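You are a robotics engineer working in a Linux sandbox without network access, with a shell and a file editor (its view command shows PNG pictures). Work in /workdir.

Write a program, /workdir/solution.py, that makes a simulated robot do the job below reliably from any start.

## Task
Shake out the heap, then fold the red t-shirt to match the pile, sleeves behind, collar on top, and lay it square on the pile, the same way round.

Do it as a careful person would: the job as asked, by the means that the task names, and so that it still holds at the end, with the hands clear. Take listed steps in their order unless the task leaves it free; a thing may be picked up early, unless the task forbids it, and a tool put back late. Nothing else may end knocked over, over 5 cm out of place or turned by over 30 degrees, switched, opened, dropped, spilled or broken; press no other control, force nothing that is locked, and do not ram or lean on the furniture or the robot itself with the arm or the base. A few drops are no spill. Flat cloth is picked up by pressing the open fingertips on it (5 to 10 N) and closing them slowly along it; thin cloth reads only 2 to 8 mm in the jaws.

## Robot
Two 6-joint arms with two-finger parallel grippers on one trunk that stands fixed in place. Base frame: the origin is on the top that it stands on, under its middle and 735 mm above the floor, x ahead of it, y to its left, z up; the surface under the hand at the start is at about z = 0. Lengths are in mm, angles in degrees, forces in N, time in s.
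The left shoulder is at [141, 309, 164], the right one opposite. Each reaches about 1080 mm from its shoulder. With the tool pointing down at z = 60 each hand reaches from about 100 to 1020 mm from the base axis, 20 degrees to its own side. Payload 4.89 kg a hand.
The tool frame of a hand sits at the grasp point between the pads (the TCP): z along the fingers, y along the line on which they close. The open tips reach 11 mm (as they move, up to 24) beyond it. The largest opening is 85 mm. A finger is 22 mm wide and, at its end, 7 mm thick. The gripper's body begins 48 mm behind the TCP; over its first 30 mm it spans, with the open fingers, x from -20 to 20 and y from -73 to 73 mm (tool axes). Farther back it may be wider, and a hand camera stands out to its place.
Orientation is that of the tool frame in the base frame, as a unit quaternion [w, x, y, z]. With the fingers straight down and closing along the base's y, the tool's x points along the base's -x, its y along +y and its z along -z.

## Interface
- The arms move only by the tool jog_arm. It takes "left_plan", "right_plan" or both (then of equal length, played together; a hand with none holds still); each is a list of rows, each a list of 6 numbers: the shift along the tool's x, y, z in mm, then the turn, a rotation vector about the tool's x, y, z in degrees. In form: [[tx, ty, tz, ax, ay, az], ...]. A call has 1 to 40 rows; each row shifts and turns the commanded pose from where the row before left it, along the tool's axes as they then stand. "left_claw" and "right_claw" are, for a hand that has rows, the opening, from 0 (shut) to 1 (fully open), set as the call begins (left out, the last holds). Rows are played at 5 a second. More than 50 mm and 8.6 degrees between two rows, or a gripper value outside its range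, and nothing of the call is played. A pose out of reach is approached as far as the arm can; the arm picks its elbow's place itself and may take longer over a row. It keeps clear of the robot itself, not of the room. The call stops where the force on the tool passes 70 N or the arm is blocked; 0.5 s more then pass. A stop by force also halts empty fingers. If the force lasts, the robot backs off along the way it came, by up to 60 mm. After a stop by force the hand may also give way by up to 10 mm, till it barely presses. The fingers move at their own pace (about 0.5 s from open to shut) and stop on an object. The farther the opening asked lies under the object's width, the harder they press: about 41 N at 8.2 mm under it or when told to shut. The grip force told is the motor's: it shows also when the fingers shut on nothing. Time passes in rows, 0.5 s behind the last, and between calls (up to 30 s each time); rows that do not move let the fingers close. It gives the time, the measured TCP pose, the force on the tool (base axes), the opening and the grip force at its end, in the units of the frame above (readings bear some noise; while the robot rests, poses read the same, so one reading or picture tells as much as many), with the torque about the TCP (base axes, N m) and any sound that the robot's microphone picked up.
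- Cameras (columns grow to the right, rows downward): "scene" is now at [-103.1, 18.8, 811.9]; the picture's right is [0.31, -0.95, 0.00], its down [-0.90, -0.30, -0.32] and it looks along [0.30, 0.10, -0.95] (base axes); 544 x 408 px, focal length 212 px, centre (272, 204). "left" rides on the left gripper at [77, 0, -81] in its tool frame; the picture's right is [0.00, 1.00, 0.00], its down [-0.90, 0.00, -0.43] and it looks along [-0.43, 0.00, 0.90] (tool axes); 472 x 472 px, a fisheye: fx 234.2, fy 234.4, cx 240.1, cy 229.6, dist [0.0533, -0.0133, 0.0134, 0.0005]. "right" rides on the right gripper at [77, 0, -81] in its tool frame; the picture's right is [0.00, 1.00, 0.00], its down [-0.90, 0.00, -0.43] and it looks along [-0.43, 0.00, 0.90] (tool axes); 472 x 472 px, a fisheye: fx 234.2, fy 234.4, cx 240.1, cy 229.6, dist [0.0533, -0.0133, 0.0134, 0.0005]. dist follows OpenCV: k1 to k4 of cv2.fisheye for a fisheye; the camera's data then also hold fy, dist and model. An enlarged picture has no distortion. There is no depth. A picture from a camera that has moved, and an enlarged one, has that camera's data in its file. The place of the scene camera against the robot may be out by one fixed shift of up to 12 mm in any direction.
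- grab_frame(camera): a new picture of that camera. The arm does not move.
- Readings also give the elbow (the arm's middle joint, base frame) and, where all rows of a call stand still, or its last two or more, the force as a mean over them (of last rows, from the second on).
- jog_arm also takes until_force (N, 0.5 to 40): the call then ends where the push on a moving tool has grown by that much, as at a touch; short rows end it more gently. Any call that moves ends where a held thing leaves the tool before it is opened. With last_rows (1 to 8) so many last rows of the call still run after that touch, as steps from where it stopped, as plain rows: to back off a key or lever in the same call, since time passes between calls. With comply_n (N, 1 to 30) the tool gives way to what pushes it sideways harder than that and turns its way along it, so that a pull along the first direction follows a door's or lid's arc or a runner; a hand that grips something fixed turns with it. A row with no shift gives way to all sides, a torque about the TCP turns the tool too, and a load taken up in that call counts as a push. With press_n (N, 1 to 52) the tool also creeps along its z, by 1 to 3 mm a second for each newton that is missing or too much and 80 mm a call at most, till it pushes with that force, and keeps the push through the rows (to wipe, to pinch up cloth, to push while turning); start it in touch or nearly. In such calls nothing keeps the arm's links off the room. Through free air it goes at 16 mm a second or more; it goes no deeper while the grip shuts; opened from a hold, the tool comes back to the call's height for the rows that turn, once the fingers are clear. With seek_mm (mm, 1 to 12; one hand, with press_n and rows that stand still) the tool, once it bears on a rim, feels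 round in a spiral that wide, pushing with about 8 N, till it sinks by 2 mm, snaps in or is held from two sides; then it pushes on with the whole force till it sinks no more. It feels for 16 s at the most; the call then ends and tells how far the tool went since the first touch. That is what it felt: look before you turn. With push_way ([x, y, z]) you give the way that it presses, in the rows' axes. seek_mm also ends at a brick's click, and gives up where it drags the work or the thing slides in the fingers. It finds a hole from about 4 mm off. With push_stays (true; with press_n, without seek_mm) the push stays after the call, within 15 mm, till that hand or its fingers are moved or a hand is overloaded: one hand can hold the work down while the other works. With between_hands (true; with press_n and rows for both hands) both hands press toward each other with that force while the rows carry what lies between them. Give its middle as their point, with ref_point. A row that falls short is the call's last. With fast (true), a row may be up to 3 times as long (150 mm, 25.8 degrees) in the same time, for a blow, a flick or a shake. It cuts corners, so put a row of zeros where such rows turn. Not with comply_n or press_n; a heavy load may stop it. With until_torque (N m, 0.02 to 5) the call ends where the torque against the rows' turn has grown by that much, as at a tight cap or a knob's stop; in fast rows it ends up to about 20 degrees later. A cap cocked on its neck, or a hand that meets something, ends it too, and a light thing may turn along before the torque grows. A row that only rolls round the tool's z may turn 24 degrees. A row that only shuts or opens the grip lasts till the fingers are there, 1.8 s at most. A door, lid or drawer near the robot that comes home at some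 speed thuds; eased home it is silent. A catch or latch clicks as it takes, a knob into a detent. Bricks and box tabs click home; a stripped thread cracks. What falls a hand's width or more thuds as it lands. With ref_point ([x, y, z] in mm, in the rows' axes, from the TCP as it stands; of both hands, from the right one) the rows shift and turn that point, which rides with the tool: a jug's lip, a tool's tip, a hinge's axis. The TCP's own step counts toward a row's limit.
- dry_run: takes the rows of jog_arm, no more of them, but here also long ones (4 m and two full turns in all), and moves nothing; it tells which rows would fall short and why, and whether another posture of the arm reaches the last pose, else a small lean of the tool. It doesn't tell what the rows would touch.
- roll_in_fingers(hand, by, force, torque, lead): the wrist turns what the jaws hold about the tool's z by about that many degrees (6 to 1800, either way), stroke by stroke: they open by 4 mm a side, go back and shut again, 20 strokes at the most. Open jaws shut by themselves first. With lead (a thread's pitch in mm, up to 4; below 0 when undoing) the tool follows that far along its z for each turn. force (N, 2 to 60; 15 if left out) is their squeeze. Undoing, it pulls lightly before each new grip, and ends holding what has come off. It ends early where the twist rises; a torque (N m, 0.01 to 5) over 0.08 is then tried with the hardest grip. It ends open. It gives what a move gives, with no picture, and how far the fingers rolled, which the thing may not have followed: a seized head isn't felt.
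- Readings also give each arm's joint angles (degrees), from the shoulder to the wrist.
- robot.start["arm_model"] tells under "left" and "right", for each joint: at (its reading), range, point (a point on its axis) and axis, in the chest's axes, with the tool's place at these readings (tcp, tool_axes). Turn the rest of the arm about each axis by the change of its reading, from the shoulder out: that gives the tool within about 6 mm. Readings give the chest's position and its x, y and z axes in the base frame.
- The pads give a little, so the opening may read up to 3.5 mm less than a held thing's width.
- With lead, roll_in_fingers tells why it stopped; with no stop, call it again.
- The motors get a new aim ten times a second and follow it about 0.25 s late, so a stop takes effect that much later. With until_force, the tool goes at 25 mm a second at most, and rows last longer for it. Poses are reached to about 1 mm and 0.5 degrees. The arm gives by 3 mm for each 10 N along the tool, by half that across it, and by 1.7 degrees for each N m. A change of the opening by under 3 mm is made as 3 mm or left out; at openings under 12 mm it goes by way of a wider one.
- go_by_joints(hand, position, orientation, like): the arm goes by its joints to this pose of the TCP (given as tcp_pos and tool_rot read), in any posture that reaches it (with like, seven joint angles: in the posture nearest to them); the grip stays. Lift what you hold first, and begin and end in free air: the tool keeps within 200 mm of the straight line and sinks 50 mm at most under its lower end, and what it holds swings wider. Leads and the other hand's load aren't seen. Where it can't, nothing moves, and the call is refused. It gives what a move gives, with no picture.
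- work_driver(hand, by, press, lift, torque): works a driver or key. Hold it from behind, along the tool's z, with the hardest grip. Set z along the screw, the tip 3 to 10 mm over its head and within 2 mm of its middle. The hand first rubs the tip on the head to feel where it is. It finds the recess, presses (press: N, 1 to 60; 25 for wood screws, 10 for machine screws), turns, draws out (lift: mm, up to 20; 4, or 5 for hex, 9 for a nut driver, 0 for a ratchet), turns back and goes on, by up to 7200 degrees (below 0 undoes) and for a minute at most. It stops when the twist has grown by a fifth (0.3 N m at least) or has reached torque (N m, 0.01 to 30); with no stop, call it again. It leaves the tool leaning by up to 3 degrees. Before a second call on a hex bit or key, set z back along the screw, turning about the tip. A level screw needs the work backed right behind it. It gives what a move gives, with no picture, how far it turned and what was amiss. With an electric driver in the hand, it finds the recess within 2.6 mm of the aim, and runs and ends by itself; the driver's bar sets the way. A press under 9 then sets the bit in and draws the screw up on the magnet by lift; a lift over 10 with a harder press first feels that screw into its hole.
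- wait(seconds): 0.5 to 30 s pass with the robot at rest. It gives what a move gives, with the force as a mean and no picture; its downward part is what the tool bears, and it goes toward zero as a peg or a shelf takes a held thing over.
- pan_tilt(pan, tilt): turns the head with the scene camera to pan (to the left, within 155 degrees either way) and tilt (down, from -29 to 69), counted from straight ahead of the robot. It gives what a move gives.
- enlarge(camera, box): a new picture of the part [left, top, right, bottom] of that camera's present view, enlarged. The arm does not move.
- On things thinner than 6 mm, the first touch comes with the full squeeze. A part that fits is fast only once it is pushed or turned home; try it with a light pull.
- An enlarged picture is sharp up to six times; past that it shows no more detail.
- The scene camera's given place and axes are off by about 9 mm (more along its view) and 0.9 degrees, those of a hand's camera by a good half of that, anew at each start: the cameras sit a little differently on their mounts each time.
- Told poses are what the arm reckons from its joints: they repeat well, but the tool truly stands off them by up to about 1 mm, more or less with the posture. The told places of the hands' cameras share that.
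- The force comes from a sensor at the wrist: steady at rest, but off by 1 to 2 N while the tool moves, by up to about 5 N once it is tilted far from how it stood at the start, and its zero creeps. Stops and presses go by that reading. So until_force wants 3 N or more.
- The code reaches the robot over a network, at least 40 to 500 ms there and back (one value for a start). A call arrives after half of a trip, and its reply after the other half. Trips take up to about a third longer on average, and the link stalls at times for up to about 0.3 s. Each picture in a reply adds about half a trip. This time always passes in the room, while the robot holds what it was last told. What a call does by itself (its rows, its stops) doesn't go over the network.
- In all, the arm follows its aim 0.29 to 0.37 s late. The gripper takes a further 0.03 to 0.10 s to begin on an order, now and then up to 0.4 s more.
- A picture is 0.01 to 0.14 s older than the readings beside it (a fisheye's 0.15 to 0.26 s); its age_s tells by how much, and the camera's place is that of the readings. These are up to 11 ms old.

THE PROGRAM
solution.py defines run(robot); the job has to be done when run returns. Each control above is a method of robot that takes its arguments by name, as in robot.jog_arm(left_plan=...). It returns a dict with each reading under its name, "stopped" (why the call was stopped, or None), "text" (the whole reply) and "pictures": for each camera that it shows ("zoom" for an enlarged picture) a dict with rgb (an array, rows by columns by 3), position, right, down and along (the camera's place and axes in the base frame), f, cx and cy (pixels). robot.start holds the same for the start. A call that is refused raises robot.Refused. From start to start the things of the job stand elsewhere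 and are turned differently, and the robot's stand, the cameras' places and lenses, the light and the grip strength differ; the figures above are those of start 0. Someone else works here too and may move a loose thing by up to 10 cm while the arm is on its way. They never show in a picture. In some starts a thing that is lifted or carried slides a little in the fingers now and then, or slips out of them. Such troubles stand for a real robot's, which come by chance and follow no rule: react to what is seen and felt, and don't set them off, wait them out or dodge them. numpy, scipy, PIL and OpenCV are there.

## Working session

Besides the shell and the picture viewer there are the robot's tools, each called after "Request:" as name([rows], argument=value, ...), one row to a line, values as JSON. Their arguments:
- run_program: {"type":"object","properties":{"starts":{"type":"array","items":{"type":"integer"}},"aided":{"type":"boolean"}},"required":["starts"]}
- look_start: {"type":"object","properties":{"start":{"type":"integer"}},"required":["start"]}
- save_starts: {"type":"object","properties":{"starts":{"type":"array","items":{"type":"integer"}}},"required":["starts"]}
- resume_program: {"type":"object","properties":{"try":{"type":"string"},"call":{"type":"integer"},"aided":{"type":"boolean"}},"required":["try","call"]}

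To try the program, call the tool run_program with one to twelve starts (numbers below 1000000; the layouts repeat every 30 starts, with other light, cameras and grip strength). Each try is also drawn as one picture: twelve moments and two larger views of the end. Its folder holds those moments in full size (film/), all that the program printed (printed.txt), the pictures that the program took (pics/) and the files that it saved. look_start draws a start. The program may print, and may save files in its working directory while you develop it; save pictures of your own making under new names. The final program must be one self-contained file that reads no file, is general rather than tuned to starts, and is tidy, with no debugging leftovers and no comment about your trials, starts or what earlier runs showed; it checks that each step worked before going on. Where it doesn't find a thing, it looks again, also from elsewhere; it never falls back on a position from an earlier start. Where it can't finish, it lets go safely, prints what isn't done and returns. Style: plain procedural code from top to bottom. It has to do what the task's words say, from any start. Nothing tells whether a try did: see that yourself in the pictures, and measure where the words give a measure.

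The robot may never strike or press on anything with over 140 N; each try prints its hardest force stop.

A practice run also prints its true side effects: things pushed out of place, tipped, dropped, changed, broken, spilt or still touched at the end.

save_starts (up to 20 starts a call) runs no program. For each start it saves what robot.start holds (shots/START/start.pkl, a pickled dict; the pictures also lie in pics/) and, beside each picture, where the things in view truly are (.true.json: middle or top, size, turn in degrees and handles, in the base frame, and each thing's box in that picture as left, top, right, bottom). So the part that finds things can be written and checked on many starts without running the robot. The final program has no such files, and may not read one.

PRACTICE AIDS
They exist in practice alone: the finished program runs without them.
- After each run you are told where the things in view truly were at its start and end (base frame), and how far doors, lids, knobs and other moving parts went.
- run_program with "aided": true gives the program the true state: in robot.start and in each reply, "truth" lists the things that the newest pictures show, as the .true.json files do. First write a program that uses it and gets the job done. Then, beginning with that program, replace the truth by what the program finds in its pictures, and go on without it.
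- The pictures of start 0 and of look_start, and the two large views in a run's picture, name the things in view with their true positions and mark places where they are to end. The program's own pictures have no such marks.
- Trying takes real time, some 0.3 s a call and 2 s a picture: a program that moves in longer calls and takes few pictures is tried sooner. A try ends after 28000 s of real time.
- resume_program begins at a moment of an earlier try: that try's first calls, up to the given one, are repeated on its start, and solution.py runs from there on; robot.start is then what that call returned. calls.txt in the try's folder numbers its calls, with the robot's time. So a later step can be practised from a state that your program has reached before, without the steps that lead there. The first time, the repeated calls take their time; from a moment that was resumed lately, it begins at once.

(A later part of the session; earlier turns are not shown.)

```bash
cd /workdir; ls; ls src dev runs; cat build.sh; wc -l src/*.py; cat src/a_arms.py
```

```text
build.sh
dev
pics
runs
shots
solution.py
src
start0
dev:
dbg.py
e1.py
e2.py
e3.py
e4.py
e5.py
e6.py
e7.py
e8.py
e9.py
fake.py
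geo.py
kin.py
lib0.py
lib1.py
lib2.py
mont.py
motion.py
sub.py
tmpvis.py
tmpvis2.py

runs:
002_start1
004_start0
005_start0
006_start0
007_start0
007_start1
007_start2
007_start3
008_start3
009_start3
010_start3
011_start0
012_start3
013_start3
014_start3
015_start3
016_start3

src:
a_arms.py
b_see.py
c_shape.py
d_open.py
e_fold.py
z_dbg.py
z_truthhem.py
#!/bin/bash
cd /workdir; cat src/a_arms.py src/b_see.py src/c_shape.py src/d_open.py src/e_fold.py "$@" > solution.py; python3 -c "import solution" && wc -l solution.py
  257 src/a_arms.py
  173 src/b_see.py
   55 src/c_shape.py
  207 src/d_open.py
  102 src/e_fold.py
   36 src/z_dbg.py
    8 src/z_truthhem.py
  838 total
"""Shakes out the red t-shirt, folds it like the shirts on the pile and lays it on top of them."""
from itertools import combinations

import cv2
import numpy as np
from scipy import ndimage
from scipy.optimize import least_squares
from scipy.spatial.transform import Rotation

HANDS = ("left", "right")
SIDE = {"left": 1, "right": -1}
ARM_BASE = {"left": np.array([60.0, 420.0]), "right": np.array([60.0, -420.0])}
TIP = 23.0                      # from the TCP to the ends of the nearly shut fingers
UP = np.array([0.0, 0.0, 1.0])

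BOARD_TOP, PILE_TOP = 10.0, 52.0
PILE_LENGTH, PILE_WIDTH = 229.0, 189.0
SHIRT_LENGTH, SHIRT_WIDTH = 408.0, 306.0

now = {}                        # the robot's latest readings
room = {}                       # what has been seen of the table and the pile


class Trouble(Exception):
    """A step did not work out."""


# ---------------------------------------------------------------- small geometry

def unit(v):
    return np.asarray(v, float) / (np.linalg.norm(v) + 1e-9)


def distance(a, b):
    return np.linalg.norm(np.subtract(a, b))


def heading(v):
    return np.degrees(np.arctan2(v[1], v[0]))


def along(angle):
    return np.array([np.cos(np.radians(angle)), np.sin(np.radians(angle))])


def wrap(angle):
    return (angle + 180) % 360 - 180


def at(xy, z):
    return np.array([xy[0], xy[1], z], float)


def to_table(frame, points):
    """Points given along and across a frame (x, y, heading), in the base frame."""
    return frame[:2] + np.asarray(points, float) @ np.array([along(frame[2]), along(frame[2] + 90)])


def to_frame(frame, points):
    return (np.asarray(points, float) - frame[:2]) @ np.array([along(frame[2]), along(frame[2] + 90)]).T


# ---------------------------------------------------------------- arms
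# A pose is the place of a hand's fingertips and the rotation of its tool.

def note(reply):
    now.update(reply)
    return reply


def pose(hand):
    w, x, y, z = now[hand + "_tool_rot"]
    rot = Rotation.from_quat([x, y, z, w])
    return now[hand + "_tcp_pos"] + TIP * rot.apply(UP), rot


def shifted(hand_pose, by):
    return hand_pose[0] + by, hand_pose[1]


def down(yaw, pitch=0.0):
    """Fingers down, closing across `yaw`, their tips swung toward `yaw` by `pitch`."""
    return Rotation.from_euler("ZY", [yaw, 180 - pitch], degrees=True)


def yaw_of(rot):
    return heading(rot.apply([0, 1, 0])) - 90


def leaning(rot, toward, angle):
    """The rotation with the wrist leant over the fingertips toward a level direction."""
    return Rotation.from_rotvec(np.cross(UP, at(unit(toward), 0)) * np.radians(angle)) * rot


def posture(hand, p, rot):
    """The wrist's distance from the base axis and from the shoulder, the elbow's x and the last joint's angle."""
    fingers = rot.apply(UP)
    wrist = p - (242 + TIP) * fingers - at(ARM_BASE[hand], 164)
    radius = np.hypot(*wrist[:2])
    ahead = at(along(heading(wrist) + SIDE[hand] * np.degrees(np.arcsin(134 / max(radius, 134)))), 0)
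    link = unit(np.cross(fingers, np.cross(UP, ahead)))
    out, up = (wrist - 100 * link) @ ahead, (wrist - 100 * link)[2]
    span = np.hypot(out, up)
    rise = np.arctan2(up, out) + np.arccos(np.clip((425 ** 2 + span ** 2 - 392 ** 2) / (850 * span), -1, 1))
    roll = heading(rot.inv().apply(-link))
    return radius, span, ARM_BASE[hand][0] + 425 * np.cos(rise) * ahead[0], roll


def comfortable(hand, p, rot):
    """Whether the arm takes this pose well within its limits and with its elbow over the table."""
    radius, span, elbow_x, roll = posture(hand, p, rot)
    return radius > 175 and 170 < span < 785 and abs(roll) < 162 and elbow_x > (-70 if hand == "left" else -220)


def hover(hand, p, yaw):
    """A pose at p, leaning to or from the arm's base as little as reach allows."""
    p = np.asarray(p, float)
    for lean in sorted(range(-70, 71, 5), key=abs):
        rot = leaning(down(yaw), p[:2] - ARM_BASE[hand], lean)
        if comfortable(hand, p, rot):
            return p, rot
    raise Trouble(f"the {hand} hand cannot reach {np.round(p)}")


def leg(hand, a, b):
    """The way from pose a to pose b as a function of 0..1, and its turn in degrees; the wrist avoids its stop."""
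    first, last = a[1].apply(UP), b[1].apply(UP)
    swing = unit(np.cross(first, last)) * np.arccos(np.clip(first @ last, -1, 1))
    short = ((Rotation.from_rotvec(swing) * a[1]).inv() * b[1]).as_rotvec()[2]

    def way(spin, t):
        return a[0] + (b[0] - a[0]) * t, Rotation.from_rotvec(swing * t) * a[1] * Rotation.from_rotvec(UP * spin * t)

    middle = (posture(hand, *a)[3] + posture(hand, *b)[3]) / 2
    spin = min(short, short - np.copysign(2 * np.pi, short), key=lambda s: abs(posture(hand, *way(s, 0.5))[3] - middle))
    return lambda t: way(spin, t), np.degrees(np.hypot(np.linalg.norm(swing), spin))


def route(stations, step=45, turn=8.2, ease=1):
    """Row-sized poses through the stations (each a pose by hand), the hands in step with each other.

    A running mean over `ease` rows rounds the path; over one swing of the hanging shirt (5 rows) it keeps it still.
    """
    paths = {h: [pose(h)] for h in stations[0]}
    for station in stations:
        legs = {h: leg(h, paths[h][-1], station[h]) for h in paths}
        count = max(max(distance(station[h][0], paths[h][-1][0]) / step, legs[h][1] / turn) for h in paths)
        count = max(1, int(np.ceil(count)))
        for h in paths:
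            paths[h] += [legs[h][0](k / count) for k in range(1, count + 1)]
    for h, path in paths.items():
        path = path[:1] * (ease - 1) + path[1:] + path[-1:] * (ease - 1)
        windows = [path[i:i + ease] for i in range(len(path) - ease + 1)]
        paths[h] = [(np.mean([p for p, _ in w], 0), Rotation.concatenate([r for _, r in w]).mean()) for w in windows]
    return paths


def as_rows(hand, path):
    tools = [(p - TIP * rot.apply(UP), rot) for p, rot in [pose(hand)] + path]
    return [np.r_[r0.inv().apply(p1 - p0), (r0.inv() * r1).as_rotvec(degrees=True)].tolist()
            for (p0, r0), (p1, r1) in zip(tools, tools[1:])]


def play(robot, paths, opening=None, fast=False):
    """Plays the poses row by row; `opening` (mm) is set as they begin."""
    rows = {h: as_rows(h, path) for h, path in paths.items()}
    for first in range(0, max(map(len, rows.values())), 40):
        call = {h + "_plan": r[first:first + 40] for h, r in rows.items()}
        if opening is not None:
            call.update({h + "_claw": opening / 85 for h in rows})
        reply = note(robot.jog_arm(fast=fast, **call))
        if reply["stopped"]:
            raise Trouble(reply["stopped"])


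def move(robot, stations, opening=None, step=45, ease=1):
    play(robot, route(stations, step, ease=ease), opening)


def in_reach(robot, stations):
    """Asks the robot whether it can pass through these stations without meeting itself."""
    paths = route(stations, step=200, turn=45)
    try:
        return "fall short" not in robot.dry_run(**{h + "_plan": as_rows(h, p) for h, p in paths.items()})["text"]
    except robot.Refused:
        return False


def nudge(robot, hands, shifts, **options):
    """Plays shifts from where the hands stand, one a row."""
    play(robot, {h: [shifted(pose(h), by) for by in shifts] for h in hands}, **options)


def holds(hand):
    return 1.2 < now[hand + "_gripper_width"] < 22


def check_hold(hands):
    if not all(map(holds, hands)):
        raise Trouble("the cloth is not in the fingers")


def pinch_pose(hand, p, closing, other):
    """The pose that sets both fingertips down round p, closing as nearly along `closing` as reach allows.

    The hand's camera is kept away from the point `other`, where the other hand works.
    """
    options = []
    for turn in range(0, 360, 15):
        yaw = heading(closing) + turn
        cost = 0.8 * abs(turn % 180 - 90) + 0.02 * abs(wrap(yaw - heading(p[:2] - ARM_BASE[hand])))
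        cost += 60 * max(0, -along(yaw) @ unit((other - p)[:2]))
        options += [(cost + abs(pitch), yaw, pitch) for pitch in range(-40, 41, 5)]
    for _, yaw, pitch in sorted(options):
        grip = p + UP * 11 * abs(np.sin(np.radians(pitch))), down(yaw, pitch)
        if comfortable(hand, *grip) and comfortable(hand, *shifted(grip, 90 * UP)):
            return grip
    raise Trouble(f"the {hand} hand cannot pinch at {np.round(p)}")


def approach(grips):
    return [{h: hover(h, g[0] + 190 * UP, yaw_of(g[1])) for h, g in grips.items()},
            {h: shifted(g, 90 * UP) for h, g in grips.items()},
            {h: shifted(g, 25 * UP) for h, g in grips.items()}]


def plan_grips(robot, choices, closing):
    """Pinch poses for the first of the choices (each a point by hand) that the arms can take."""
    for points in choices:
        try:
            grips = {h: pinch_pose(h, p, closing, other) for (h, p), other in zip(points.items(), reversed(points.values()))}
            if in_reach(robot, approach(grips) + [grips]):
                return grips
        except Trouble:
            continue
    raise Trouble("the cloth is out of reach there")


def pinch(robot, grips, opening):
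    """Presses the open fingertips on the cloth and shuts them along it."""
    move(robot, approach(grips), opening)
    if any(distance(pose(h)[0], g[0] + 25 * UP) > 12 for h, g in grips.items()):
        raise Trouble("the hands did not get to the cloth")
    move(robot, [grips], step=13)
    nudge(robot, grips, [0 * UP], opening=0)
    check_hold(grips)


def let_go(robot, hands, onward=(0, 0), opening=34):
    """Opens the fingers and draws them up, and a little onward so that the cloth falls that way."""
    steps = ((0, 0), (8, 5), (20, 17), (32, 50), (32, 90))
    nudge(robot, hands, [at(on * unit(onward), up) for on, up in steps], opening=opening)


def shake(robot, hands, stroke, times):
    nudge(robot, hands, [k * np.array(stroke) for k in [1, 0] * times + [0]], fast=True)
    check_hold(hands)
```

```bash
cd /workdir; cat src/b_see.py src/c_shape.py
```

```text
# ---------------------------------------------------------------- seeing
# A plan is a picture of the table from straight above, one pixel a millimetre.

ORIGIN = np.array([-80, -740])
GRID = np.moveaxis(np.mgrid[-80:700, -740:560], 0, -1).astype(np.float32)
WORK = np.array([400.0, -190.0])        # the middle of the free part of the table
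LOOKOUTS = (WORK, np.array([150.0, 100.0]), np.array([400.0, 240.0]), np.array([400.0, -480.0]))


def project(camera, points):
    axes = np.array([camera["right"], camera["down"], camera["along"]], np.float32)
    seen = (points - np.float32(camera["position"])) @ axes.T
    flat = seen[..., :2] / np.maximum(seen[..., 2:], 1e-3)
    if camera.get("model") == "fisheye":
        radius = np.linalg.norm(flat, axis=-1, keepdims=True) + 1e-9
        angle = np.arctan(radius)
        flat *= angle * np.polyval([*camera["dist"][::-1], 1], angle ** 2) / radius
    return np.float32(flat * [camera["f"], camera.get("fy", camera["f"])] + [camera["cx"], camera["cy"]])


def plan_of(pictures, z):
    """Blends the pictures into a plan of the level z."""
    points = np.dstack([GRID, np.full(GRID.shape[:2], z, np.float32)])
    total, weights = 0, 1e-6
    for camera in pictures:
        pixels = project(camera, points) - 0.5
        margin = np.minimum(pixels, np.float32(camera["rgb"].shape[1::-1]) - 1 - pixels)
        weight = np.clip(np.minimum(margin[..., :1], margin[..., 1:]), 0, 30)
        total = total + weight * cv2.remap(np.ascontiguousarray(camera["rgb"]), pixels, None, cv2.INTER_LINEAR)
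        weights = weights + weight
    return total / weights


def blurred(image, sigma):
    return cv2.GaussianBlur(np.float32(image), (0, 0), sigma)


def sample(image, points):
    return ndimage.map_coordinates(image, np.moveaxis(points - ORIGIN, -1, 0), order=1, mode="nearest")


def region(x_from, x_to, y_from, y_to):
    return (GRID[..., 0] > x_from) & (GRID[..., 0] < x_to) & (GRID[..., 1] > y_from) & (GRID[..., 1] < y_to)


def largest(mask, clean=3):
    """The largest patch of the mask, with specks dropped and holes filled."""
    kernel = cv2.getStructuringElement(cv2.MORPH_ELLIPSE, (clean, clean))
    mask = cv2.morphologyEx(cv2.morphologyEx(np.uint8(mask), cv2.MORPH_OPEN, kernel), cv2.MORPH_CLOSE, kernel)
    patch = np.zeros_like(mask)
    contours = cv2.findContours(mask, cv2.RETR_EXTERNAL, cv2.CHAIN_APPROX_NONE)[0]
    if contours:
        cv2.fillPoly(patch, [max(contours, key=cv2.contourArea)], 1)
    return patch > 0


def shirt_masks(plan):
    """The shirt, and the yellow print on its front."""
    r, g, b = cv2.split(blurred(plan, 1.0))
    red = (r > 1.4 * g + 3) & (np.abs(g - b) < 0.3 * (r - b))
    yellow = (g - b > 0.66 * (r - b)) & (r - b > 0.42 * r + 10)
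    both = cv2.morphologyEx(np.uint8(red | yellow), cv2.MORPH_CLOSE, np.ones((5, 5), np.uint8)) > 0
    shirt = largest(both & region(-80, room["edge"] + 60, -725, 480))
    return shirt, yellow & shirt


def warmth(plan):
    """How much warmer each colour is than that of the table."""
    r, _, b = cv2.split(blurred(plan, 1.5))
    value = np.log((r + 2) / (b + 2))
    return value - np.median(value[region(60, 580, -500, 440) & (b > 20) & (value < 0.3)])


def rectangle(points, near):
    """The frame (x, y, heading) and size of the tightest rectangle, its heading within 45 degrees of `near`."""
    middle, _, angle = cv2.minAreaRect(np.float32(points))
    frame = np.array([*middle, near + (angle - near + 45) % 90 - 45])
    return frame, np.ptp(to_frame(frame, points), axis=0)


def picture_from_above(robot, xy):
    """Brings the right hand's camera over a point, with the left hand out of its way."""
    aside = (540, 260, 350) if xy[1] < -60 else (500, 580, 330)
    move(robot, [{"left": hover("left", aside, -10), "right": hover("right", at(xy + (77, 0), 375), 0)}], 40)
    return note(robot.grab_frame(camera="right"))["pictures"]["right"]


def close_ups(robot, camera, points, tiles):
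    """Enlarged pictures, tiles by tiles of them, that together show the points."""
    pixels = project(camera, points)
    size = min(np.ptp(pixels, axis=0).max() + 24, 440)
    corner, half = (pixels.min(0) + pixels.max(0) - size) / 2, size / tiles / 2 + 8
    middles = [np.clip(corner + np.add(tile, 0.5) * size / tiles, half, 471 - half) for tile in np.ndindex(tiles, tiles)]
    return [note(robot.enlarge(camera="right", box=[int(v) for v in (*(m - half), *(m + half))]))["pictures"]["zoom"]
            for m in middles]


def find_table_edge(robot):
    """The x at which the table's colour ends."""
    strip = np.abs(warmth(plan_of([picture_from_above(robot, WORK)], 0)))[:, 240:740] < 0.15
    beyond = (strip.mean(1) < 0.3) & (GRID[:, 0, 0] > 500)
    if not beyond.any():
        raise Trouble("the table's far edge is not in sight")
    room["edge"] = float(GRID[beyond.argmax(), 0, 0])


def board_in(picture):
    """The wooden board under the pile, as a mask with its middle filled."""
    plan = plan_of([picture], BOARD_TOP)
    r, g, b = cv2.split(blurred(plan, 1.5))
    wood = (warmth(plan) > 0.55) & (np.abs(g - b - 0.5 * (r - b)) < 0.15 * (r - b))
    wood = largest(wood & region(100, room["edge"] + 5, -150, 500), 5)
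    board = np.zeros(wood.shape, np.uint8)
    if wood.any():
        cv2.fillConvexPoly(board, cv2.convexHull(cv2.findNonZero(np.uint8(wood))), 1)
    return board > 0


def pile_in(picture, board):
    """The frame and size of the pile's top shirt, which is paler than the wood round it."""
    warm = warmth(plan_of([picture], PILE_TOP - 8))
    levels = np.uint8(np.clip(warm[board], 0, 1) * 255)
    limit = cv2.threshold(levels[levels > 20], 0, 255, cv2.THRESH_OTSU)[0] / 255
    top = largest((warm < limit) & (warm > limit - 0.5) & ndimage.binary_erosion(board, iterations=14), 9)
    return rectangle(GRID[top], 0) if top.any() else (np.zeros(3), np.zeros(2))


def find_pile(robot):
    """Measures where the pile stands, from straight above it."""
    over = room["pile"][:2] if "pile" in room else LOOKOUTS[2]
    for other in ((60, -60), (-60, 60), (0, -150), (60, 60)):
        picture = picture_from_above(robot, over)
        board = board_in(picture)
        if board.sum() < 30000:
            over = LOOKOUTS[2] + other
            continue
        frame, size = pile_in(picture, board)
        if distance(GRID[board].mean(0), over) < 45 and np.all(np.abs(size - (PILE_LENGTH, PILE_WIDTH)) < 16):
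            room.update(pile=frame, board=board)
            return
        over = GRID[board].mean(0) + np.multiply(other, 0.3)
    raise Trouble("the pile is not to be found")


def support(xy):
    """The height of what the cloth lies on at a point, taken generously."""
    if np.all(np.abs(to_frame(room["pile"], xy)) < (PILE_LENGTH / 2 + 25, PILE_WIDTH / 2 + 25)):
        return PILE_TOP
    return BOARD_TOP if np.linalg.norm(GRID[room["board"]] - xy, axis=1).min() < 22 else 0.0


def view_of(pictures, z):
    plan = plan_of(pictures, z)
    mask, emblem = shirt_masks(plan)
    if not mask.any():
        raise Trouble("the shirt has gone from the picture")
    contour = cv2.findContours(np.uint8(mask), cv2.RETR_EXTERNAL, cv2.CHAIN_APPROX_NONE)[0][0]
    return {"plan": plan, "mask": mask, "outline": contour[:, 0, ::-1] + np.float32(ORIGIN), "front": emblem.sum() > 500}


def look(robot, first=WORK, z=4, tiles=2):
    """A sharp plan of the shirt, wherever it lies, with its mask and outline."""
    for over in (first, *LOOKOUTS):
        picture = picture_from_above(robot, over)
        points = GRID[shirt_masks(plan_of([picture], z))[0]]
        if len(points) > 18000 and distance(points.mean(0), over) > 190:
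            picture = picture_from_above(robot, np.clip(points.mean(0), (120, -480), (450, 300)))
            points = GRID[shirt_masks(plan_of([picture], z))[0]]
        if len(points) > 18000:
            return view_of(close_ups(robot, picture, np.insert(points[::20], 2, z, axis=1), tiles), z)
    raise Trouble("the shirt is not to be found")


# ---------------------------------------------------------------- the shirt's shape
# The shirt's frame stands in the middle of its hem and heads toward its collar.

HALF_BODY = ([(0, 0), (0, 153), (215, 155)], [(366, 137), (400, 60), (408, 50), (396, 35), (392, 0)])


def spaced(corners, gap=12):
    corners = np.array(corners, float)
    lengths = np.r_[0, np.cumsum(np.linalg.norm(np.diff(corners, axis=0), axis=1))]
    marks = np.arange(gap / 2, lengths[-1], gap)
    return np.c_[np.interp(marks, lengths, corners[:, 0]), np.interp(marks, lengths, corners[:, 1])]


BODY = np.vstack([spaced(part) * (1, side) for part in HALF_BODY for side in (1, -1)])


def inward_at(view, points, scale):
    soft = blurred(view["mask"], scale)
    slopes = np.stack([sample(slope, points) for slope in np.gradient(soft)], -1)
    return slopes / (np.linalg.norm(slopes, axis=-1, keepdims=True) + 1e-9), sample(soft, points)


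def tips_of(view):
    """The outline's corners, each with the way into the cloth and its bluntness (0.25 for a right angle)."""
    outline = view["outline"]
    inward, close = inward_at(view, outline, 13)
    wide = inward_at(view, outline, 30)[1]
    found = np.flatnonzero((close == ndimage.minimum_filter1d(close, 41, mode="wrap")) & (close < 0.45))
    return [{"at": outline[i], "inward": inward[i], "blunt": (close[i] + wide[i]) / 2} for i in found]


def lying_flat(view):
    """The shirt's frame if it lies spread out on its front with its collar away from the robot."""
    gap = ndimage.distance_transform_edt(view["mask"]) - ndimage.distance_transform_edt(~view["mask"])

    def misses(fit):
        return np.r_[sample(gap, to_table(fit, BODY * fit[3:])), 400 * (fit[3:] - 1)]

    guess = np.r_[GRID[view["mask"]].mean(0) - (205, 0), 0, 1, 1]
    fit = least_squares(misses, guess, loss="soft_l1", f_scale=3, x_scale=[1, 1, 0.3, 0.005, 0.005]).x
    miss = np.abs(misses(fit)[:-2])
    flat = np.mean(miss < 10) > 0.88 and miss.max() < 30 and fit[3:].min() > 0.945 and abs(fit[2]) < 20
    return fit[:3] if flat and not view["front"] else None


def edge_at(view, frame, side, u, band=8):
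    """How far the cloth reaches to one side of the frame, about u along it."""
    outline = to_frame(frame, view["outline"])
    return np.max(side * outline[np.abs(outline[:, 0] - u) < band, 1], initial=0)


def find_hem(view):
    return None
```

```bash
cd /workdir; cat src/d_open.py src/e_fold.py
```

```text
# ---------------------------------------------------------------- shaking out
# A line is where the two hands hold the cloth: x, y, z, the heading from the right to the left one, and their distance.

def line_now():
    left, right = pose("left")[0], pose("right")[0]
    return np.array([*(left + right) / 2, 90 + wrap(heading(left - right) - 90), distance(left, right)])


def twists_of(grips):
    """Each hand's yaw against the line between the two."""
    return {h: yaw_of(g[1]) - heading(grips["left"][0] - grips["right"][0]) for h, g in grips.items()}


def on_line(line, twists):
    return {h: hover(h, line[:3] + at(SIDE[h] * line[4] / 2 * along(line[3]), 0), line[3] + twists[h]) for h in HANDS}


def through(lines, twists):
    """Stations along the lines, close enough that the hands keep their distance as they go round."""
    stations, last = [], line_now()
    for line in np.array(lines, float):
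        count = int(abs(line[3] - last[3]) // 35) + 1
        stations += [on_line(last + (line - last) * k / count, twists) for k in range(1, count + 1)]
        last = line
    return stations


def carry(robot, lines, twists, ease=5):
    move(robot, through(lines, twists), opening=0, ease=ease)
    check_hold(HANDS)


def lifted(by):
    return line_now() + (0, 0, by, 0, 0)


def stretch(robot, step):
    """Draws the hands apart till the cloth between them is just taut."""
    way = at(along(line_now()[3]), 0)
    slack = np.subtract(now["right_force"], now["left_force"]) @ way
    for _ in range(20):
        pull = np.subtract(now["right_force"], now["left_force"]) @ way - slack
        if pull > 1.3 or line_now()[4] > 520:
            break
        play(robot, {h: [shifted(pose(h), SIDE[h] * way * (step if pull < 0.7 else 6))] for h in HANDS})
        check_hold(HANDS)
    return line_now()[4]


def clear_of_pile(half_width):
    """The y at which something of this half width lies beside the pile's board."""
    return min(-160, GRID[room["board"]][:, 1].min() - 25 - half_width)


def grip_point(tip, inset=16):
    xy = tip["at"] + inset * tip["inward"]
    return at(xy, support(xy) - 1)


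def either_way(a, b):
    """Both ways to share two points between the hands, the one with the left hand further left first."""
    return [dict(zip(HANDS, pair)) for pair in sorted([(a, b), (b, a)], key=lambda pair: -pair[0][1])]


def hang_by_one(robot, tips):
    """Lifts the shirt by the first of the tips in reach, shakes it and draws it out on the table."""
    for tip in tips:
        try:
            grips = plan_grips(robot, [{"right": grip_point(tip)}], tip["inward"])
            break
        except Trouble:
            continue
    else:
        raise Trouble("no part of the shirt is in reach")
    pinch(robot, grips, 36)
    start, yaw = pose("right")[0], yaw_of(pose("right")[1])
    y = clear_of_pile(-60) + 100
    rising = [shifted(pose("right"), 90 * UP), hover("right", at(start[:2] * 0.8 + WORK * 0.2, 380), yaw),
              hover("right", (410, y - 70, 670), 20)]
    move(robot, [{"right": p} for p in rising], opening=0, ease=3)
    shake(robot, ["right"], (-60, 0, -120), 4)
    lowering = [hover("right", p, 0) for p in ((410, y, 530), (410, y - 490, 55), (410, y - 540, 15))]
    move(robot, [{"right": p} for p in lowering], ease=5)
    let_go(robot, ["right"], (0, -1))
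    return [np.array([410, y - 540])]


def hang_by_two(robot, pairs):
    """Lifts the shirt by the first pair of tips in reach, shakes it slack, pulls it taut and lays it out."""
    for a, b in pairs:
        try:
            across = along(heading(a["at"] - b["at"]) + 90)
            grips = plan_grips(robot, either_way(grip_point(a), grip_point(b))[:1], across)
            break
        except Trouble:
            continue
    else:
        raise Trouble("no two corners of the shirt are in reach")
    pinch(robot, grips, 36)
    twists, span = twists_of(grips), line_now()[4]
    y = clear_of_pile(230)
    carry(robot, [lifted(100), (410, y + 30, 530, 90, min(span - 10, 220))], twists, ease=3)
    shake(robot, HANDS, (-50, 0, -110), 3)
    carry(robot, [(400, y, 470, 90, span - 15)], twists, ease=3)
    span = stretch(robot, 14)
    shake(robot, HANDS, (-25, 0, -70), 2)
    y, end = clear_of_pile(max(span / 2 + 15, 215)), room["edge"] - 60
    drop = 400 if span < 380 else 330
    carry(robot, [(end - drop + 20, y, drop + 10, 90, span)], twists)
    carry(robot, [(end - 50, y, 52, 90, span), (end, y, 8, 90, span)], twists)
    let_go(robot, HANDS, (1, 0))
    return [np.array([end, y + side * span / 2]) for side in (1, -1)]


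def hang_by_hem(robot, corners, toward_collar, front_up):
    """Lifts the shirt by its hem, shakes it and lays it on its front, collar away from the robot.

    Where that would need crossed arms it is laid down sideways, from where the hands can take it the other way round.
    """
    line = heading(toward_collar) + (-90 if front_up else 90)
    middle = np.mean(corners, axis=0)
    points = [c + 19 * unit(middle - c) + 14 * toward_collar for c in corners]
    left, right = [at(p, support(p) - 1) for p in sorted(points, key=lambda p: -p @ along(line))]
    choices = [{"left": left, "right": right}, {"left": right, "right": left}]
    grips = plan_grips(robot, choices if abs(wrap(line - 85)) < 115 else choices[1:], toward_collar)
    pinch(robot, grips, 34)
    twists, y = twists_of(grips), clear_of_pile(225)
    carry(robot, [lifted(100), (420, y, 480, 90, line_now()[4] - 12)], twists)
    span = stretch(robot, 7)
    shake(robot, HANDS, (0, 0, -70), 2)
    if distance(grips["left"][0], left) < distance(grips["left"][0], right):
        end = room["edge"] - SHIRT_LENGTH
        carry(robot, [(room["edge"] - 15, y, 410, 90, span)], twists)
        carry(robot, [(end + 55, y, 52, 90, span), (end, y, 6, 90, span)], twists)
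        let_go(robot, HANDS, (-1, 0))
        return [pose(h)[0][:2] for h in HANDS]
    for line in (165, 15, 150, 30):
        way = along(line + 90) * np.sign(along(line + 90)[1])
        end = np.array([390, clear_of_pile(0) + 70])
        lines = [(*(end - back * way), z, line, span) for back, z in ((350, 410), (50, 52), (0, 8))]
        try:
            stations = through(lines, twists)
        except Trouble:
            continue
        if in_reach(robot, stations):
            carry(robot, lines[:1], twists)
            carry(robot, lines[1:], twists)
            let_go(robot, HANDS, way)
            return [pose(h)[0][:2] for h in HANDS]
    raise Trouble("the hands cannot turn the shirt round")


def open_up(robot, view, held):
    """One more go at opening the shirt by what sticks out of it; `held` is where the hands let go of it last."""
    tips = tips_of(view)
    a, b = max(combinations(tips, 2), key=lambda ab: distance(ab[0]["at"], ab[1]["at"]) - 200 * (ab[0]["blunt"] + ab[1]["blunt"]))
    across = along(heading(a["at"] - b["at"]) + 90)
    for tip in tips:
        tip["depth"] = abs((tip["at"] - a["at"]) @ across)
    apexes = sorted((t for t in tips if t["depth"] > 120), key=lambda t: 250 * t["blunt"] - t["depth"])
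    if apexes and distance(a["at"], b["at"]) > 330:
        pairs = [(apex, end) for apex in apexes for end in sorted((a, b), key=lambda e: distance(e["at"], apex["at"]))
                 if distance(end["at"], apex["at"]) > 200]
        return hang_by_two(robot, pairs + [(a, b)])
    if distance(a["at"], b["at"]) > 400 and len(held) < 2:
        return hang_by_two(robot, [(a, b)])
    if len(held) == 1:
        return hang_by_one(robot, sorted(tips, key=lambda t: 200 * t["blunt"] - distance(t["at"], held[0])))
    return hang_by_one(robot, sorted(tips, key=lambda t: t["blunt"]))


def shake_out(robot, first):
    """Works the shirt open till it lies flat on its front; gives the view of it and its frame."""
    view, held, mishaps = look(robot, first), [], 0
    for _ in range(12):
        frame = lying_flat(view)
        if frame is not None:
            return view, frame
        try:
            hem = find_hem(view)
            if mishaps > 1:
                tips = sorted(tips_of(view), key=lambda t: t["blunt"])
                held = hang_by_one(robot, tips[mishaps - 2:] + tips)
            elif hem:
                held = hang_by_hem(robot, *hem, view["front"])
            else:
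                held = open_up(robot, view, held)
            mishaps = 0
        except Trouble as trouble:
            print("trying again:", trouble)
            put_down(robot)
            held, mishaps = [], mishaps + 1
        view = look(robot)
    raise Trouble("the shirt would not come to lie flat")


def put_down(robot):
    """Sets whatever is still in the fingers down on the free part of the table and draws the hands up."""
    holding = [h for h in HANDS if holds(h)]
    if holding and min(pose(h)[0][2] for h in holding) > 70:
        spots = {h: WORK + (0, SIDE[h] * 90 * (len(holding) - 1)) for h in holding}
        spots.update({h: WORK + (60, SIDE[h] * 330) for h in HANDS if h not in holding})
        high = {h: hover(h, at(spots[h], max(pose(h)[0][2], 250)), 0) for h in HANDS}
        move(robot, [high, {h: hover(h, at(spots[h] + (60, 0), 40), 0) if h in holding else high[h] for h in HANDS}], ease=3)
    let_go(robot, HANDS, opening=50)


# ---------------------------------------------------------------- folding

def fold_over(robot, choices, closing, opening, end_z):
    """Pinches the cloth and turns it over in a low arc; each choice gives the hands a start and an end point."""
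    grips = plan_grips(robot, [{h: ends[0] for h, ends in choice.items()} for choice in choices], closing)
    pinch(robot, grips, opening)
    arcs = {}
    for h, (start, rot) in grips.items():
        end = at(min((ends for c in choices for ends in c.values()), key=lambda ends: distance(ends[0], start))[1], end_z)
        onward, height = (end - start)[:2], max(0.38 * distance(start, end), 26)
        for roll in (40, 30, 20, 10, 0):
            arcs[h] = [(start + (end - start) * t + UP * height * 4 * t * (1 - t), leaning(rot, onward, roll * t))
                       for t in (1 - np.cos(np.pi * np.arange(1, 8) / 7)) / 2]
            if all(comfortable(h, *p) for p in arcs[h]):
                break
    move(robot, [dict(zip(arcs, poses)) for poses in zip(*arcs.values())], opening=0)
    check_hold(grips)
    let_go(robot, grips, onward, opening=30)


def fold_side(robot, view, frame, side):
    """Folds one side, with its sleeve, onto the back."""
    ways = []
    for u, fold in ((305, PILE_WIDTH / 2 + 11), (26, PILE_WIDTH / 2 - 5)):
        v = edge_at(view, frame, side, u) - 12
        start, end = to_table(frame, [(u, side * v), (u, side * (2 * fold - v))])
        ways.append((at(start, -1), end))
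    choices = [dict(zip(HANDS, ways)), dict(zip(HANDS, ways[::-1]))][::side]
    fold_over(robot, choices, along(frame[2] + 90), 30, 17)
    view = look(robot, tiles=1)
    for _ in range(3):
        outline = to_frame(frame, view["outline"]) * (1, side)
        u, v = outline[outline[:, 1].argmax()]
        if v < PILE_WIDTH / 2 + 14:
            return view
        start, end = to_table(frame, [(u, side * (v - 10)), (u, side * (PILE_WIDTH - v - 15))])
        fold_over(robot, [{h: (at(start, 0), end)} for h in HANDS[::side]], along(frame[2] + 90), 30, 20)
        view = look(robot, tiles=1)
    raise Trouble("a side of the shirt does not stay folded")


def fold_hem(robot, view, frame):
    """Folds the hem up onto the back, so far that the shirt is as long as the pile."""
    outline = to_frame(frame, view["outline"])
    hem = np.median(outline[(outline[:, 0] < 60) & (np.abs(outline[:, 1]) < 40), 0]) + 15
    reach = 2 * (outline[:, 0].max() - PILE_LENGTH - 23) - hem
    ways = {}
    for h in HANDS:
        v = SIDE[h] * (edge_at(view, frame, SIDE[h], 40) - 27)
        start, end = to_table(frame, [(hem, v), (reach, v)])
        ways[h] = (at(start, 0), end)
    fold_over(robot, [ways], along(frame[2]), 36, 30)
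    view = look(robot, z=12, tiles=1)
    size = rectangle(view["outline"], frame[2])[1]
    if np.any(np.abs(size - (PILE_LENGTH, PILE_WIDTH)) > 22):
        raise Trouble(f"the folded shirt measures {np.round(size)}")
    return view


# ---------------------------------------------------------------- onto the pile

def lay_on_pile(robot, view, frame):
    """Lifts the folded shirt by its fold, which turns its front up, and lays it collar first on the pile."""
    outline = to_frame(frame, view["outline"])
    fold, length = outline[:, 0].min(), np.ptp(outline[:, 0])
    points = {}
    for h in HANDS:
        v = SIDE[h] * (edge_at(view, frame, SIDE[h], fold + 30) - 22)
        points[h] = at(to_table(frame, (outline[np.abs(outline[:, 1] - v) < 5, 0].min() + 15, v)), 2)
    grips = plan_grips(robot, [points], along(frame[2]))
    pinch(robot, grips, 46)
    twists, (x, y, _, line, span), pile = twists_of(grips), line_now(), room["pile"]
    high = PILE_TOP + length + 20
    carry(robot, [(x + 70, y, 110, line, span), (x + 130, y, high, line, span)], twists, ease=3)
    carry(robot, [(*to_table(pile, (-length / 2 - 5, 0)), high, pile[2] + 90, span)], twists)
    stations = through([(*to_table(pile, (-length / 2, 0)), high - 25, pile[2] + 90, span)], twists)
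    for back, z in ((64, 73), (19, 18)):
        stations.append({h: (at(to_table(pile, (length / 2 - back, SIDE[h] * span / 2)), PILE_TOP + z),
                             leaning(down(pile[2] + 90 + twists[h]), along(pile[2]), 30)) for h in HANDS})
    move(robot, stations, step=30, ease=3)
    check_hold(HANDS)
    let_go(robot, HANDS, along(pile[2]), opening=36)


def run(robot):
    note(robot.start)
    try:
        find_table_edge(robot)
        find_pile(robot)
        view, frame = shake_out(robot, LOOKOUTS[1])
        for side in (1, -1):
            view = fold_side(robot, view, frame, side)
        view = fold_hem(robot, view, frame)
        find_pile(robot)
        view = look(robot, z=12, tiles=1)
        lay_on_pile(robot, view, frame)
        look(robot, room["pile"][:2], z=PILE_TOP + 10, tiles=1)
    except Trouble as trouble:
        put_down(robot)
        print("not done:", trouble)
```

```bash
cd /workdir; cat src/z_dbg.py src/z_truthhem.py dev/fake.py dev/sub.py dev/mont.py
```

```text
# ================= DEV ONLY
import time, pickle
DBG={'n':0,'t0':time.time()}
def _red():
    t=[t for t in now.get('truth',[]) if 'red' in t['name']]
    return t[0] if t else None
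def _say(*a): print(f"[{now['time']:.0f}s/{time.time()-DBG['t0']:.0f}]",*a)
def _hands(): return ' '.join(f"{h[0]}:{np.round(pose(h)[0]).astype(int).tolist()} Fz{now[h+'_force'][2]} w{now[h+'_gripper_width']} g{now[h+'_grasp_force']}" for h in HANDS if now[h+'_gripper_width']<25)
_view_of=view_of
def view_of(pictures,z):
    v=_view_of(pictures,z); DBG['n']+=1; t=_red()
    pickle.dump({'cams':[{k:x for k,x in p.items()} for p in pictures],'z':z,'truth':now.get('truth'),'edge':room['edge'],'pile':room.get('pile'),'time':now['time']},open(f"view{DBG['n']:02d}.pkl",'wb'))
    _say('view',DBG['n'],'area',v['mask'].sum()//100,'front',v['front'],'open',t and t['lies_open'],'top',t and t['top_z'])
    return v
def _wrap(name,before=None,after=None):
    f=globals()[name]
    def g(*a,**k):
        if before: before(*a,**k)
        r=f(*a,**k)
        if after: after(r,*a,**k)
        return r
    globals()[name]=g
for _n in ('hang_by_one','hang_by_two','hang_by_hem','fold_side','fold_hem','lay_on_pile','put_down'):
    _wrap(_n,before=lambda *a,_n=_n,**k:_say(_n))
_wrap('pinch',after=lambda r,*a,**k:_say('  pinched',_hands()))
_wrap('let_go',before=lambda *a,**k:_say('  release',_hands()))
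def _hang(r,robot,*a,**k):
    note(robot.grab_frame(camera='scene')); t=_red(); _say('  span',round(r),t and t['own_corners'])
_wrap('stretch',after=_hang)
_wrap('find_table_edge',after=lambda r,robot:(_say('edge',room['edge']),robot.pan_tilt(pan=-15,tilt=45)))
_wrap('find_pile',after=lambda r,*a:_say('pile',np.round(room['pile'],1),[(t['centre'],t['yaw']-90) for t in now.get('truth',[]) if 'cream' in t['name']]))
_wrap('pile_in',after=lambda r,*a:_say('  pile size',np.round(r[1])))
_wrap('lying_flat',after=lambda r,*a:r is not None and _say('flat',np.round(r,1)))
_wrap('in_reach',after=lambda r,*a:r or _say('  not in reach'))
def find_hem(view):
    t=_red()
    if not t: return None
    tips=tips_of(view); H=np.array(t['own_corners'][:2])[:,:2]
    c=[min(tips,key=lambda p:distance(p['at'],h))['at'] for h in H]
    if max(distance(a,b) for a,b in zip(c,H))>35 or distance(*c)<235 or view['mask'].sum()<70000: return None
    n=along(heading(c[0]-c[1])+90); n*=np.sign((GRID[view['mask']].mean(0)-c[0])@n)
    return c,n
import sys,glob,json,pickle,os,time
sys.path.insert(0,'/workdir'); sys.path.insert(0,'/workdir/dev')
import numpy as np,cv2,geo
from scipy.spatial.transform import Rotation as R
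import solution as S
class Refused(Exception): pass
DIST=[0.0533,-0.0133,0.0134,0.0005]
def tex(files,z=4,dx=0,dy=0,rot=0):
    S.room.setdefault('edge',615)
    p=S.plan_of([geo.load(f) for f in files],z); m=S.shirt_masks(p)[0]
    M=cv2.getRotationMatrix2D((550,480),rot,1); M[:,2]+=(dy,dx)
    return cv2.warpAffine(p,M,(1300,780)),cv2.warpAffine(np.uint8(m),M,(1300,780))
class Robot:
    Refused=Refused
    def __init__(s,k,scenes):
        s.start=pickle.load(open(f'/workdir/shots/{k}/start.pkl','rb')); s.t=0; s.scenes=scenes; s.i=0
        T={x['name']:x for x in json.load(open(f'/workdir/shots/{k}/pics/000_scene.true.json'))['things']}
        s.pile=np.r_[T['folded cream t-shirt']['centre'][:2],T['folded cream t-shirt']['yaw']-90]; s.board=np.r_[T['linen board']['centre'][:2],T['linen board']['yaw']-90]
        s.p={h:np.array(s.start[h+'_tcp_pos']) for h in S.HANDS}; s.r={h:R.from_quat(np.roll(s.start[h+'_tool_rot'],-1)) for h in S.HANDS}; s.w={h:85 for h in S.HANDS}; s.rest=None; s.bad=set()
    def reply(s,**k):
        d={'time':s.t,'stopped':None,'text':'every row is in reach','pictures':{}}
        u=S.unit(s.p['left']-s.p['right']); f=0.07*max(0,np.linalg.norm(s.p['left']-s.p['right'])-s.rest) if s.rest else 0
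        for h in S.HANDS: d.update({h+'_tcp_pos':s.p[h].round(1).tolist(),h+'_tool_rot':np.roll(s.r[h].as_quat(),1).tolist(),h+'_gripper_width':s.w[h],h+'_grasp_force':0,h+'_force':(-S.SIDE[h]*u*f).round(1).tolist()})
        d.update(k); return d
    def jog_arm(s,fast=False,until_force=None,**k):
        n={len(k[h+'_plan']) for h in S.HANDS if h+'_plan' in k}; assert len(n)==1 and 1<=max(n)<=40,n
        json.dumps(k)
        was=any(w<10 for w in s.w.values())
        for h in S.HANDS:
            if h+'_claw' in k: s.w[h]=max(4,85*k[h+'_claw'])
        if was and not any(w<10 for w in s.w.values()): s.i+=1; s.rest=None
        if not was and all(w<10 for w in s.w.values()): s.rest=np.linalg.norm(s.p['left']-s.p['right'])+15
        for j in range(max(n)):
            for h in S.HANDS:
                if h+'_plan' not in k: continue
                row=np.array(k[h+'_plan'][j]); m=3 if fast else 1
                assert np.linalg.norm(row[:3])<=50*m and np.linalg.norm(row[3:])<=8.6*m,(row,np.linalg.norm(row[:3]),np.linalg.norm(row[3:]))
                s.p[h]=s.p[h]+s.r[h].apply(row[:3]); s.r[h]=s.r[h]*R.from_rotvec(row[3:],degrees=True)
                rad,sp,ex,ro=S.posture(h,s.p[h]+23*s.r[h].apply([0,0,1]),s.r[h])
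                if rad<150 or not 150<sp<810 or abs(ro)>172 or (h=='left' and ex<-100):
                    key=(h,s.i,round(s.t))
                    if key not in s.bad: print('   !!',h,'scene',s.i,np.round(s.p[h]),np.round([rad,sp,ex,ro])); s.bad.add(key)
            d=np.linalg.norm(s.p['left']-s.p['right'])
            if d<100: print('   !! hands',round(d))
        s.t+=0.2*max(n)+0.7; return s.reply()
    def dry_run(s,**k):
        for r in k.values():
            r=np.array(r); assert len(r)<=40 and np.linalg.norm(r[:,:3],axis=1).sum()<4000 and np.linalg.norm(r[:,3:],axis=1).sum()<720
        return {'text':'every row is in reach'}
    def pan_tilt(s,**k): return s.reply()
    def wait(s,seconds): s.t+=seconds; return s.reply()
    def cam(s,h):
        r=s.r[h]; return dict(position=s.p[h]+r.apply([77,0,-81]),right=r.apply([0,1,0]),down=r.apply(S.unit([-.9,0,-.43])),along=r.apply(S.unit([-.43,0,.9])),f=234.2,fy=234.4,cx=240.1,cy=229.6,dist=DIST,model='fisheye')
    def rays(s,c,u,v):
        x,y=(u-c['cx'])/c['f'],(v-c['cy'])/c['f']
        if c.get('model')=='fisheye':
            td=np.hypot(x,y)+1e-9; th=td.copy()
            for _ in range(8): th=td/np.polyval(DIST[::-1]+[1],th**2)
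            k=np.tan(np.minimum(th,1.5))/td; x,y=x*k,y*k
        return x[...,None]*c['right']+y[...,None]*c['down']+c['along']
    def render(s,c):
        v,u=np.mgrid[0:472,0:472]+.5; d=s.rays(c,u,v)
        hit=lambda z:(c['position']+d*((z-c['position'][2])/np.minimum(d[...,2:],-1e-3)))[...,:2]
        im=np.zeros((472,472,3),np.float32)+(215,185,165); P=hit(0)
        im[(P[...,0]<615)&(P[...,0]>-190)&(P[...,1]<470)&(P[...,1]>-725)]=(175,195,198)
        im[np.all(np.abs(S.to_frame(s.board,hit(10)))<(140,125),-1)]=(200,150,100)
        im[np.all(np.abs(S.to_frame(s.pile,hit(44)))<(114,94),-1)]=(205,190,168)
        p,m=s.scenes[min(s.i,len(s.scenes)-1)]; q=np.float32(hit(4)-S.ORIGIN)[...,::-1].copy()
        k=cv2.remap(m,q,None,cv2.INTER_NEAREST)>0; im[k]=cv2.remap(p,q,None,cv2.INTER_LINEAR)[k]
        c['rgb']=np.uint8(im); return c
    def grab_frame(s,camera): return s.reply(pictures={camera:s.render(s.cam(camera if camera!='scene' else 'right'))})
    def enlarge(s,camera,box):
        assert 0<=box[0]<box[2]<=472 and 0<=box[1]<box[3]<=472,box
        c=s.cam(camera); b=np.array(box,float); m=(b[:2]+b[2:])/2
        a=S.unit(s.rays(c,m[:1],m[1:])[0]); e=S.unit(s.rays(c,b[:1],m[1:])[0]); r=S.unit(c['right']-a*(a@c['right']))
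        return s.reply(pictures={'zoom':s.render(dict(position=c['position'],along=a,right=r,down=np.cross(a,r),f=236/np.tan(np.arccos(a@e)),cx=236,cy=236))})
if __name__=='__main__':
    os.makedirs('/tmp/fk',exist_ok=True); os.chdir('/tmp/fk'); D='/workdir/runs/'
    g=lambda p:sorted(glob.glob(D+p))
    sc=[tex(['/workdir/shots/3/pics/000_scene.png'],20),tex(g('007_start0/pics/*right.png')[-1:],dx=-170,dy=-200),tex(g('007_start1/pics/*right.png')[-1:],dx=-40),tex(g('007_start3/pics/*right.png')[-1:],dx=-40),
        tex(g('012_start3/pics/108_zoom.png'),dy=-40,rot=180),tex(g('012_start3/pics/126_zoom.png')),tex(g('013_start3/pics/14[4-7]_zoom.png')),tex(g('014_start3/pics/164_zoom.png')),tex(g('014_start3/pics/178_zoom.png')),tex(g('015_start3/pics/194_zoom.png'),12)]
    p,m=sc[-1]; M=np.float32([[1,0,0],[0,1.1,-55]]); sc[-1]=(cv2.warpAffine(p,M,(1300,780)),cv2.warpAffine(m,M,(1300,780)))
    for k in map(int,sys.argv[1:]):
        S.room.clear(); rb=Robot(k,sc)
        if os.environ.get('TRUTHHEM'):
            def fh(view):
                if rb.i not in(4,5): return None
                T=sorted(S.tips_of(view),key=lambda t:t['at'][0])[:2]; return [t['at'] for t in T],np.array([1.,0])
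            S.find_hem=fh
        S.run(rb)
def sub(f,a,b):
    s=open(f).read(); assert a in s,(f,a); open(f,'w').write(s.replace(a,b))
import sys,glob,cv2,numpy as np,os
def mont(files,out='/tmp/t.png',cols=3,w=544,h=472):
    ims=[]
    for f in files:
        a=cv2.imread(f); s=min(w/a.shape[1],h/a.shape[0]); a=cv2.resize(a,None,fx=s,fy=s,interpolation=cv2.INTER_AREA if s<1 else cv2.INTER_CUBIC)
        b=np.zeros((h,w,3),np.uint8); b[:a.shape[0],:a.shape[1]]=a[:h,:w]
        cv2.putText(b,os.path.basename(f)[:-4],(3,14),0,0.5,(0,0,0),3);cv2.putText(b,os.path.basename(f)[:-4],(3,14),0,0.5,(0,255,255),1); ims.append(b)
    cols=min(cols,len(ims))
    while len(ims)%cols: ims.append(np.zeros_like(ims[0]))
    cv2.imwrite(out,np.vstack([np.hstack(ims[i:i+cols]) for i in range(0,len(ims),cols)]))
if __name__=='__main__':
    import argparse
    p=argparse.ArgumentParser(); p.add_argument('files',nargs='+'); p.add_argument('-c',type=int,default=3); p.add_argument('-w',type=int,default=544); p.add_argument('-H',type=int,default=408); p.add_argument('-o',default='/tmp/t.png')
    a=p.parse_args(); mont([f for f in a.files if '/000_' not in f],a.o,a.c,a.w,a.H)
```

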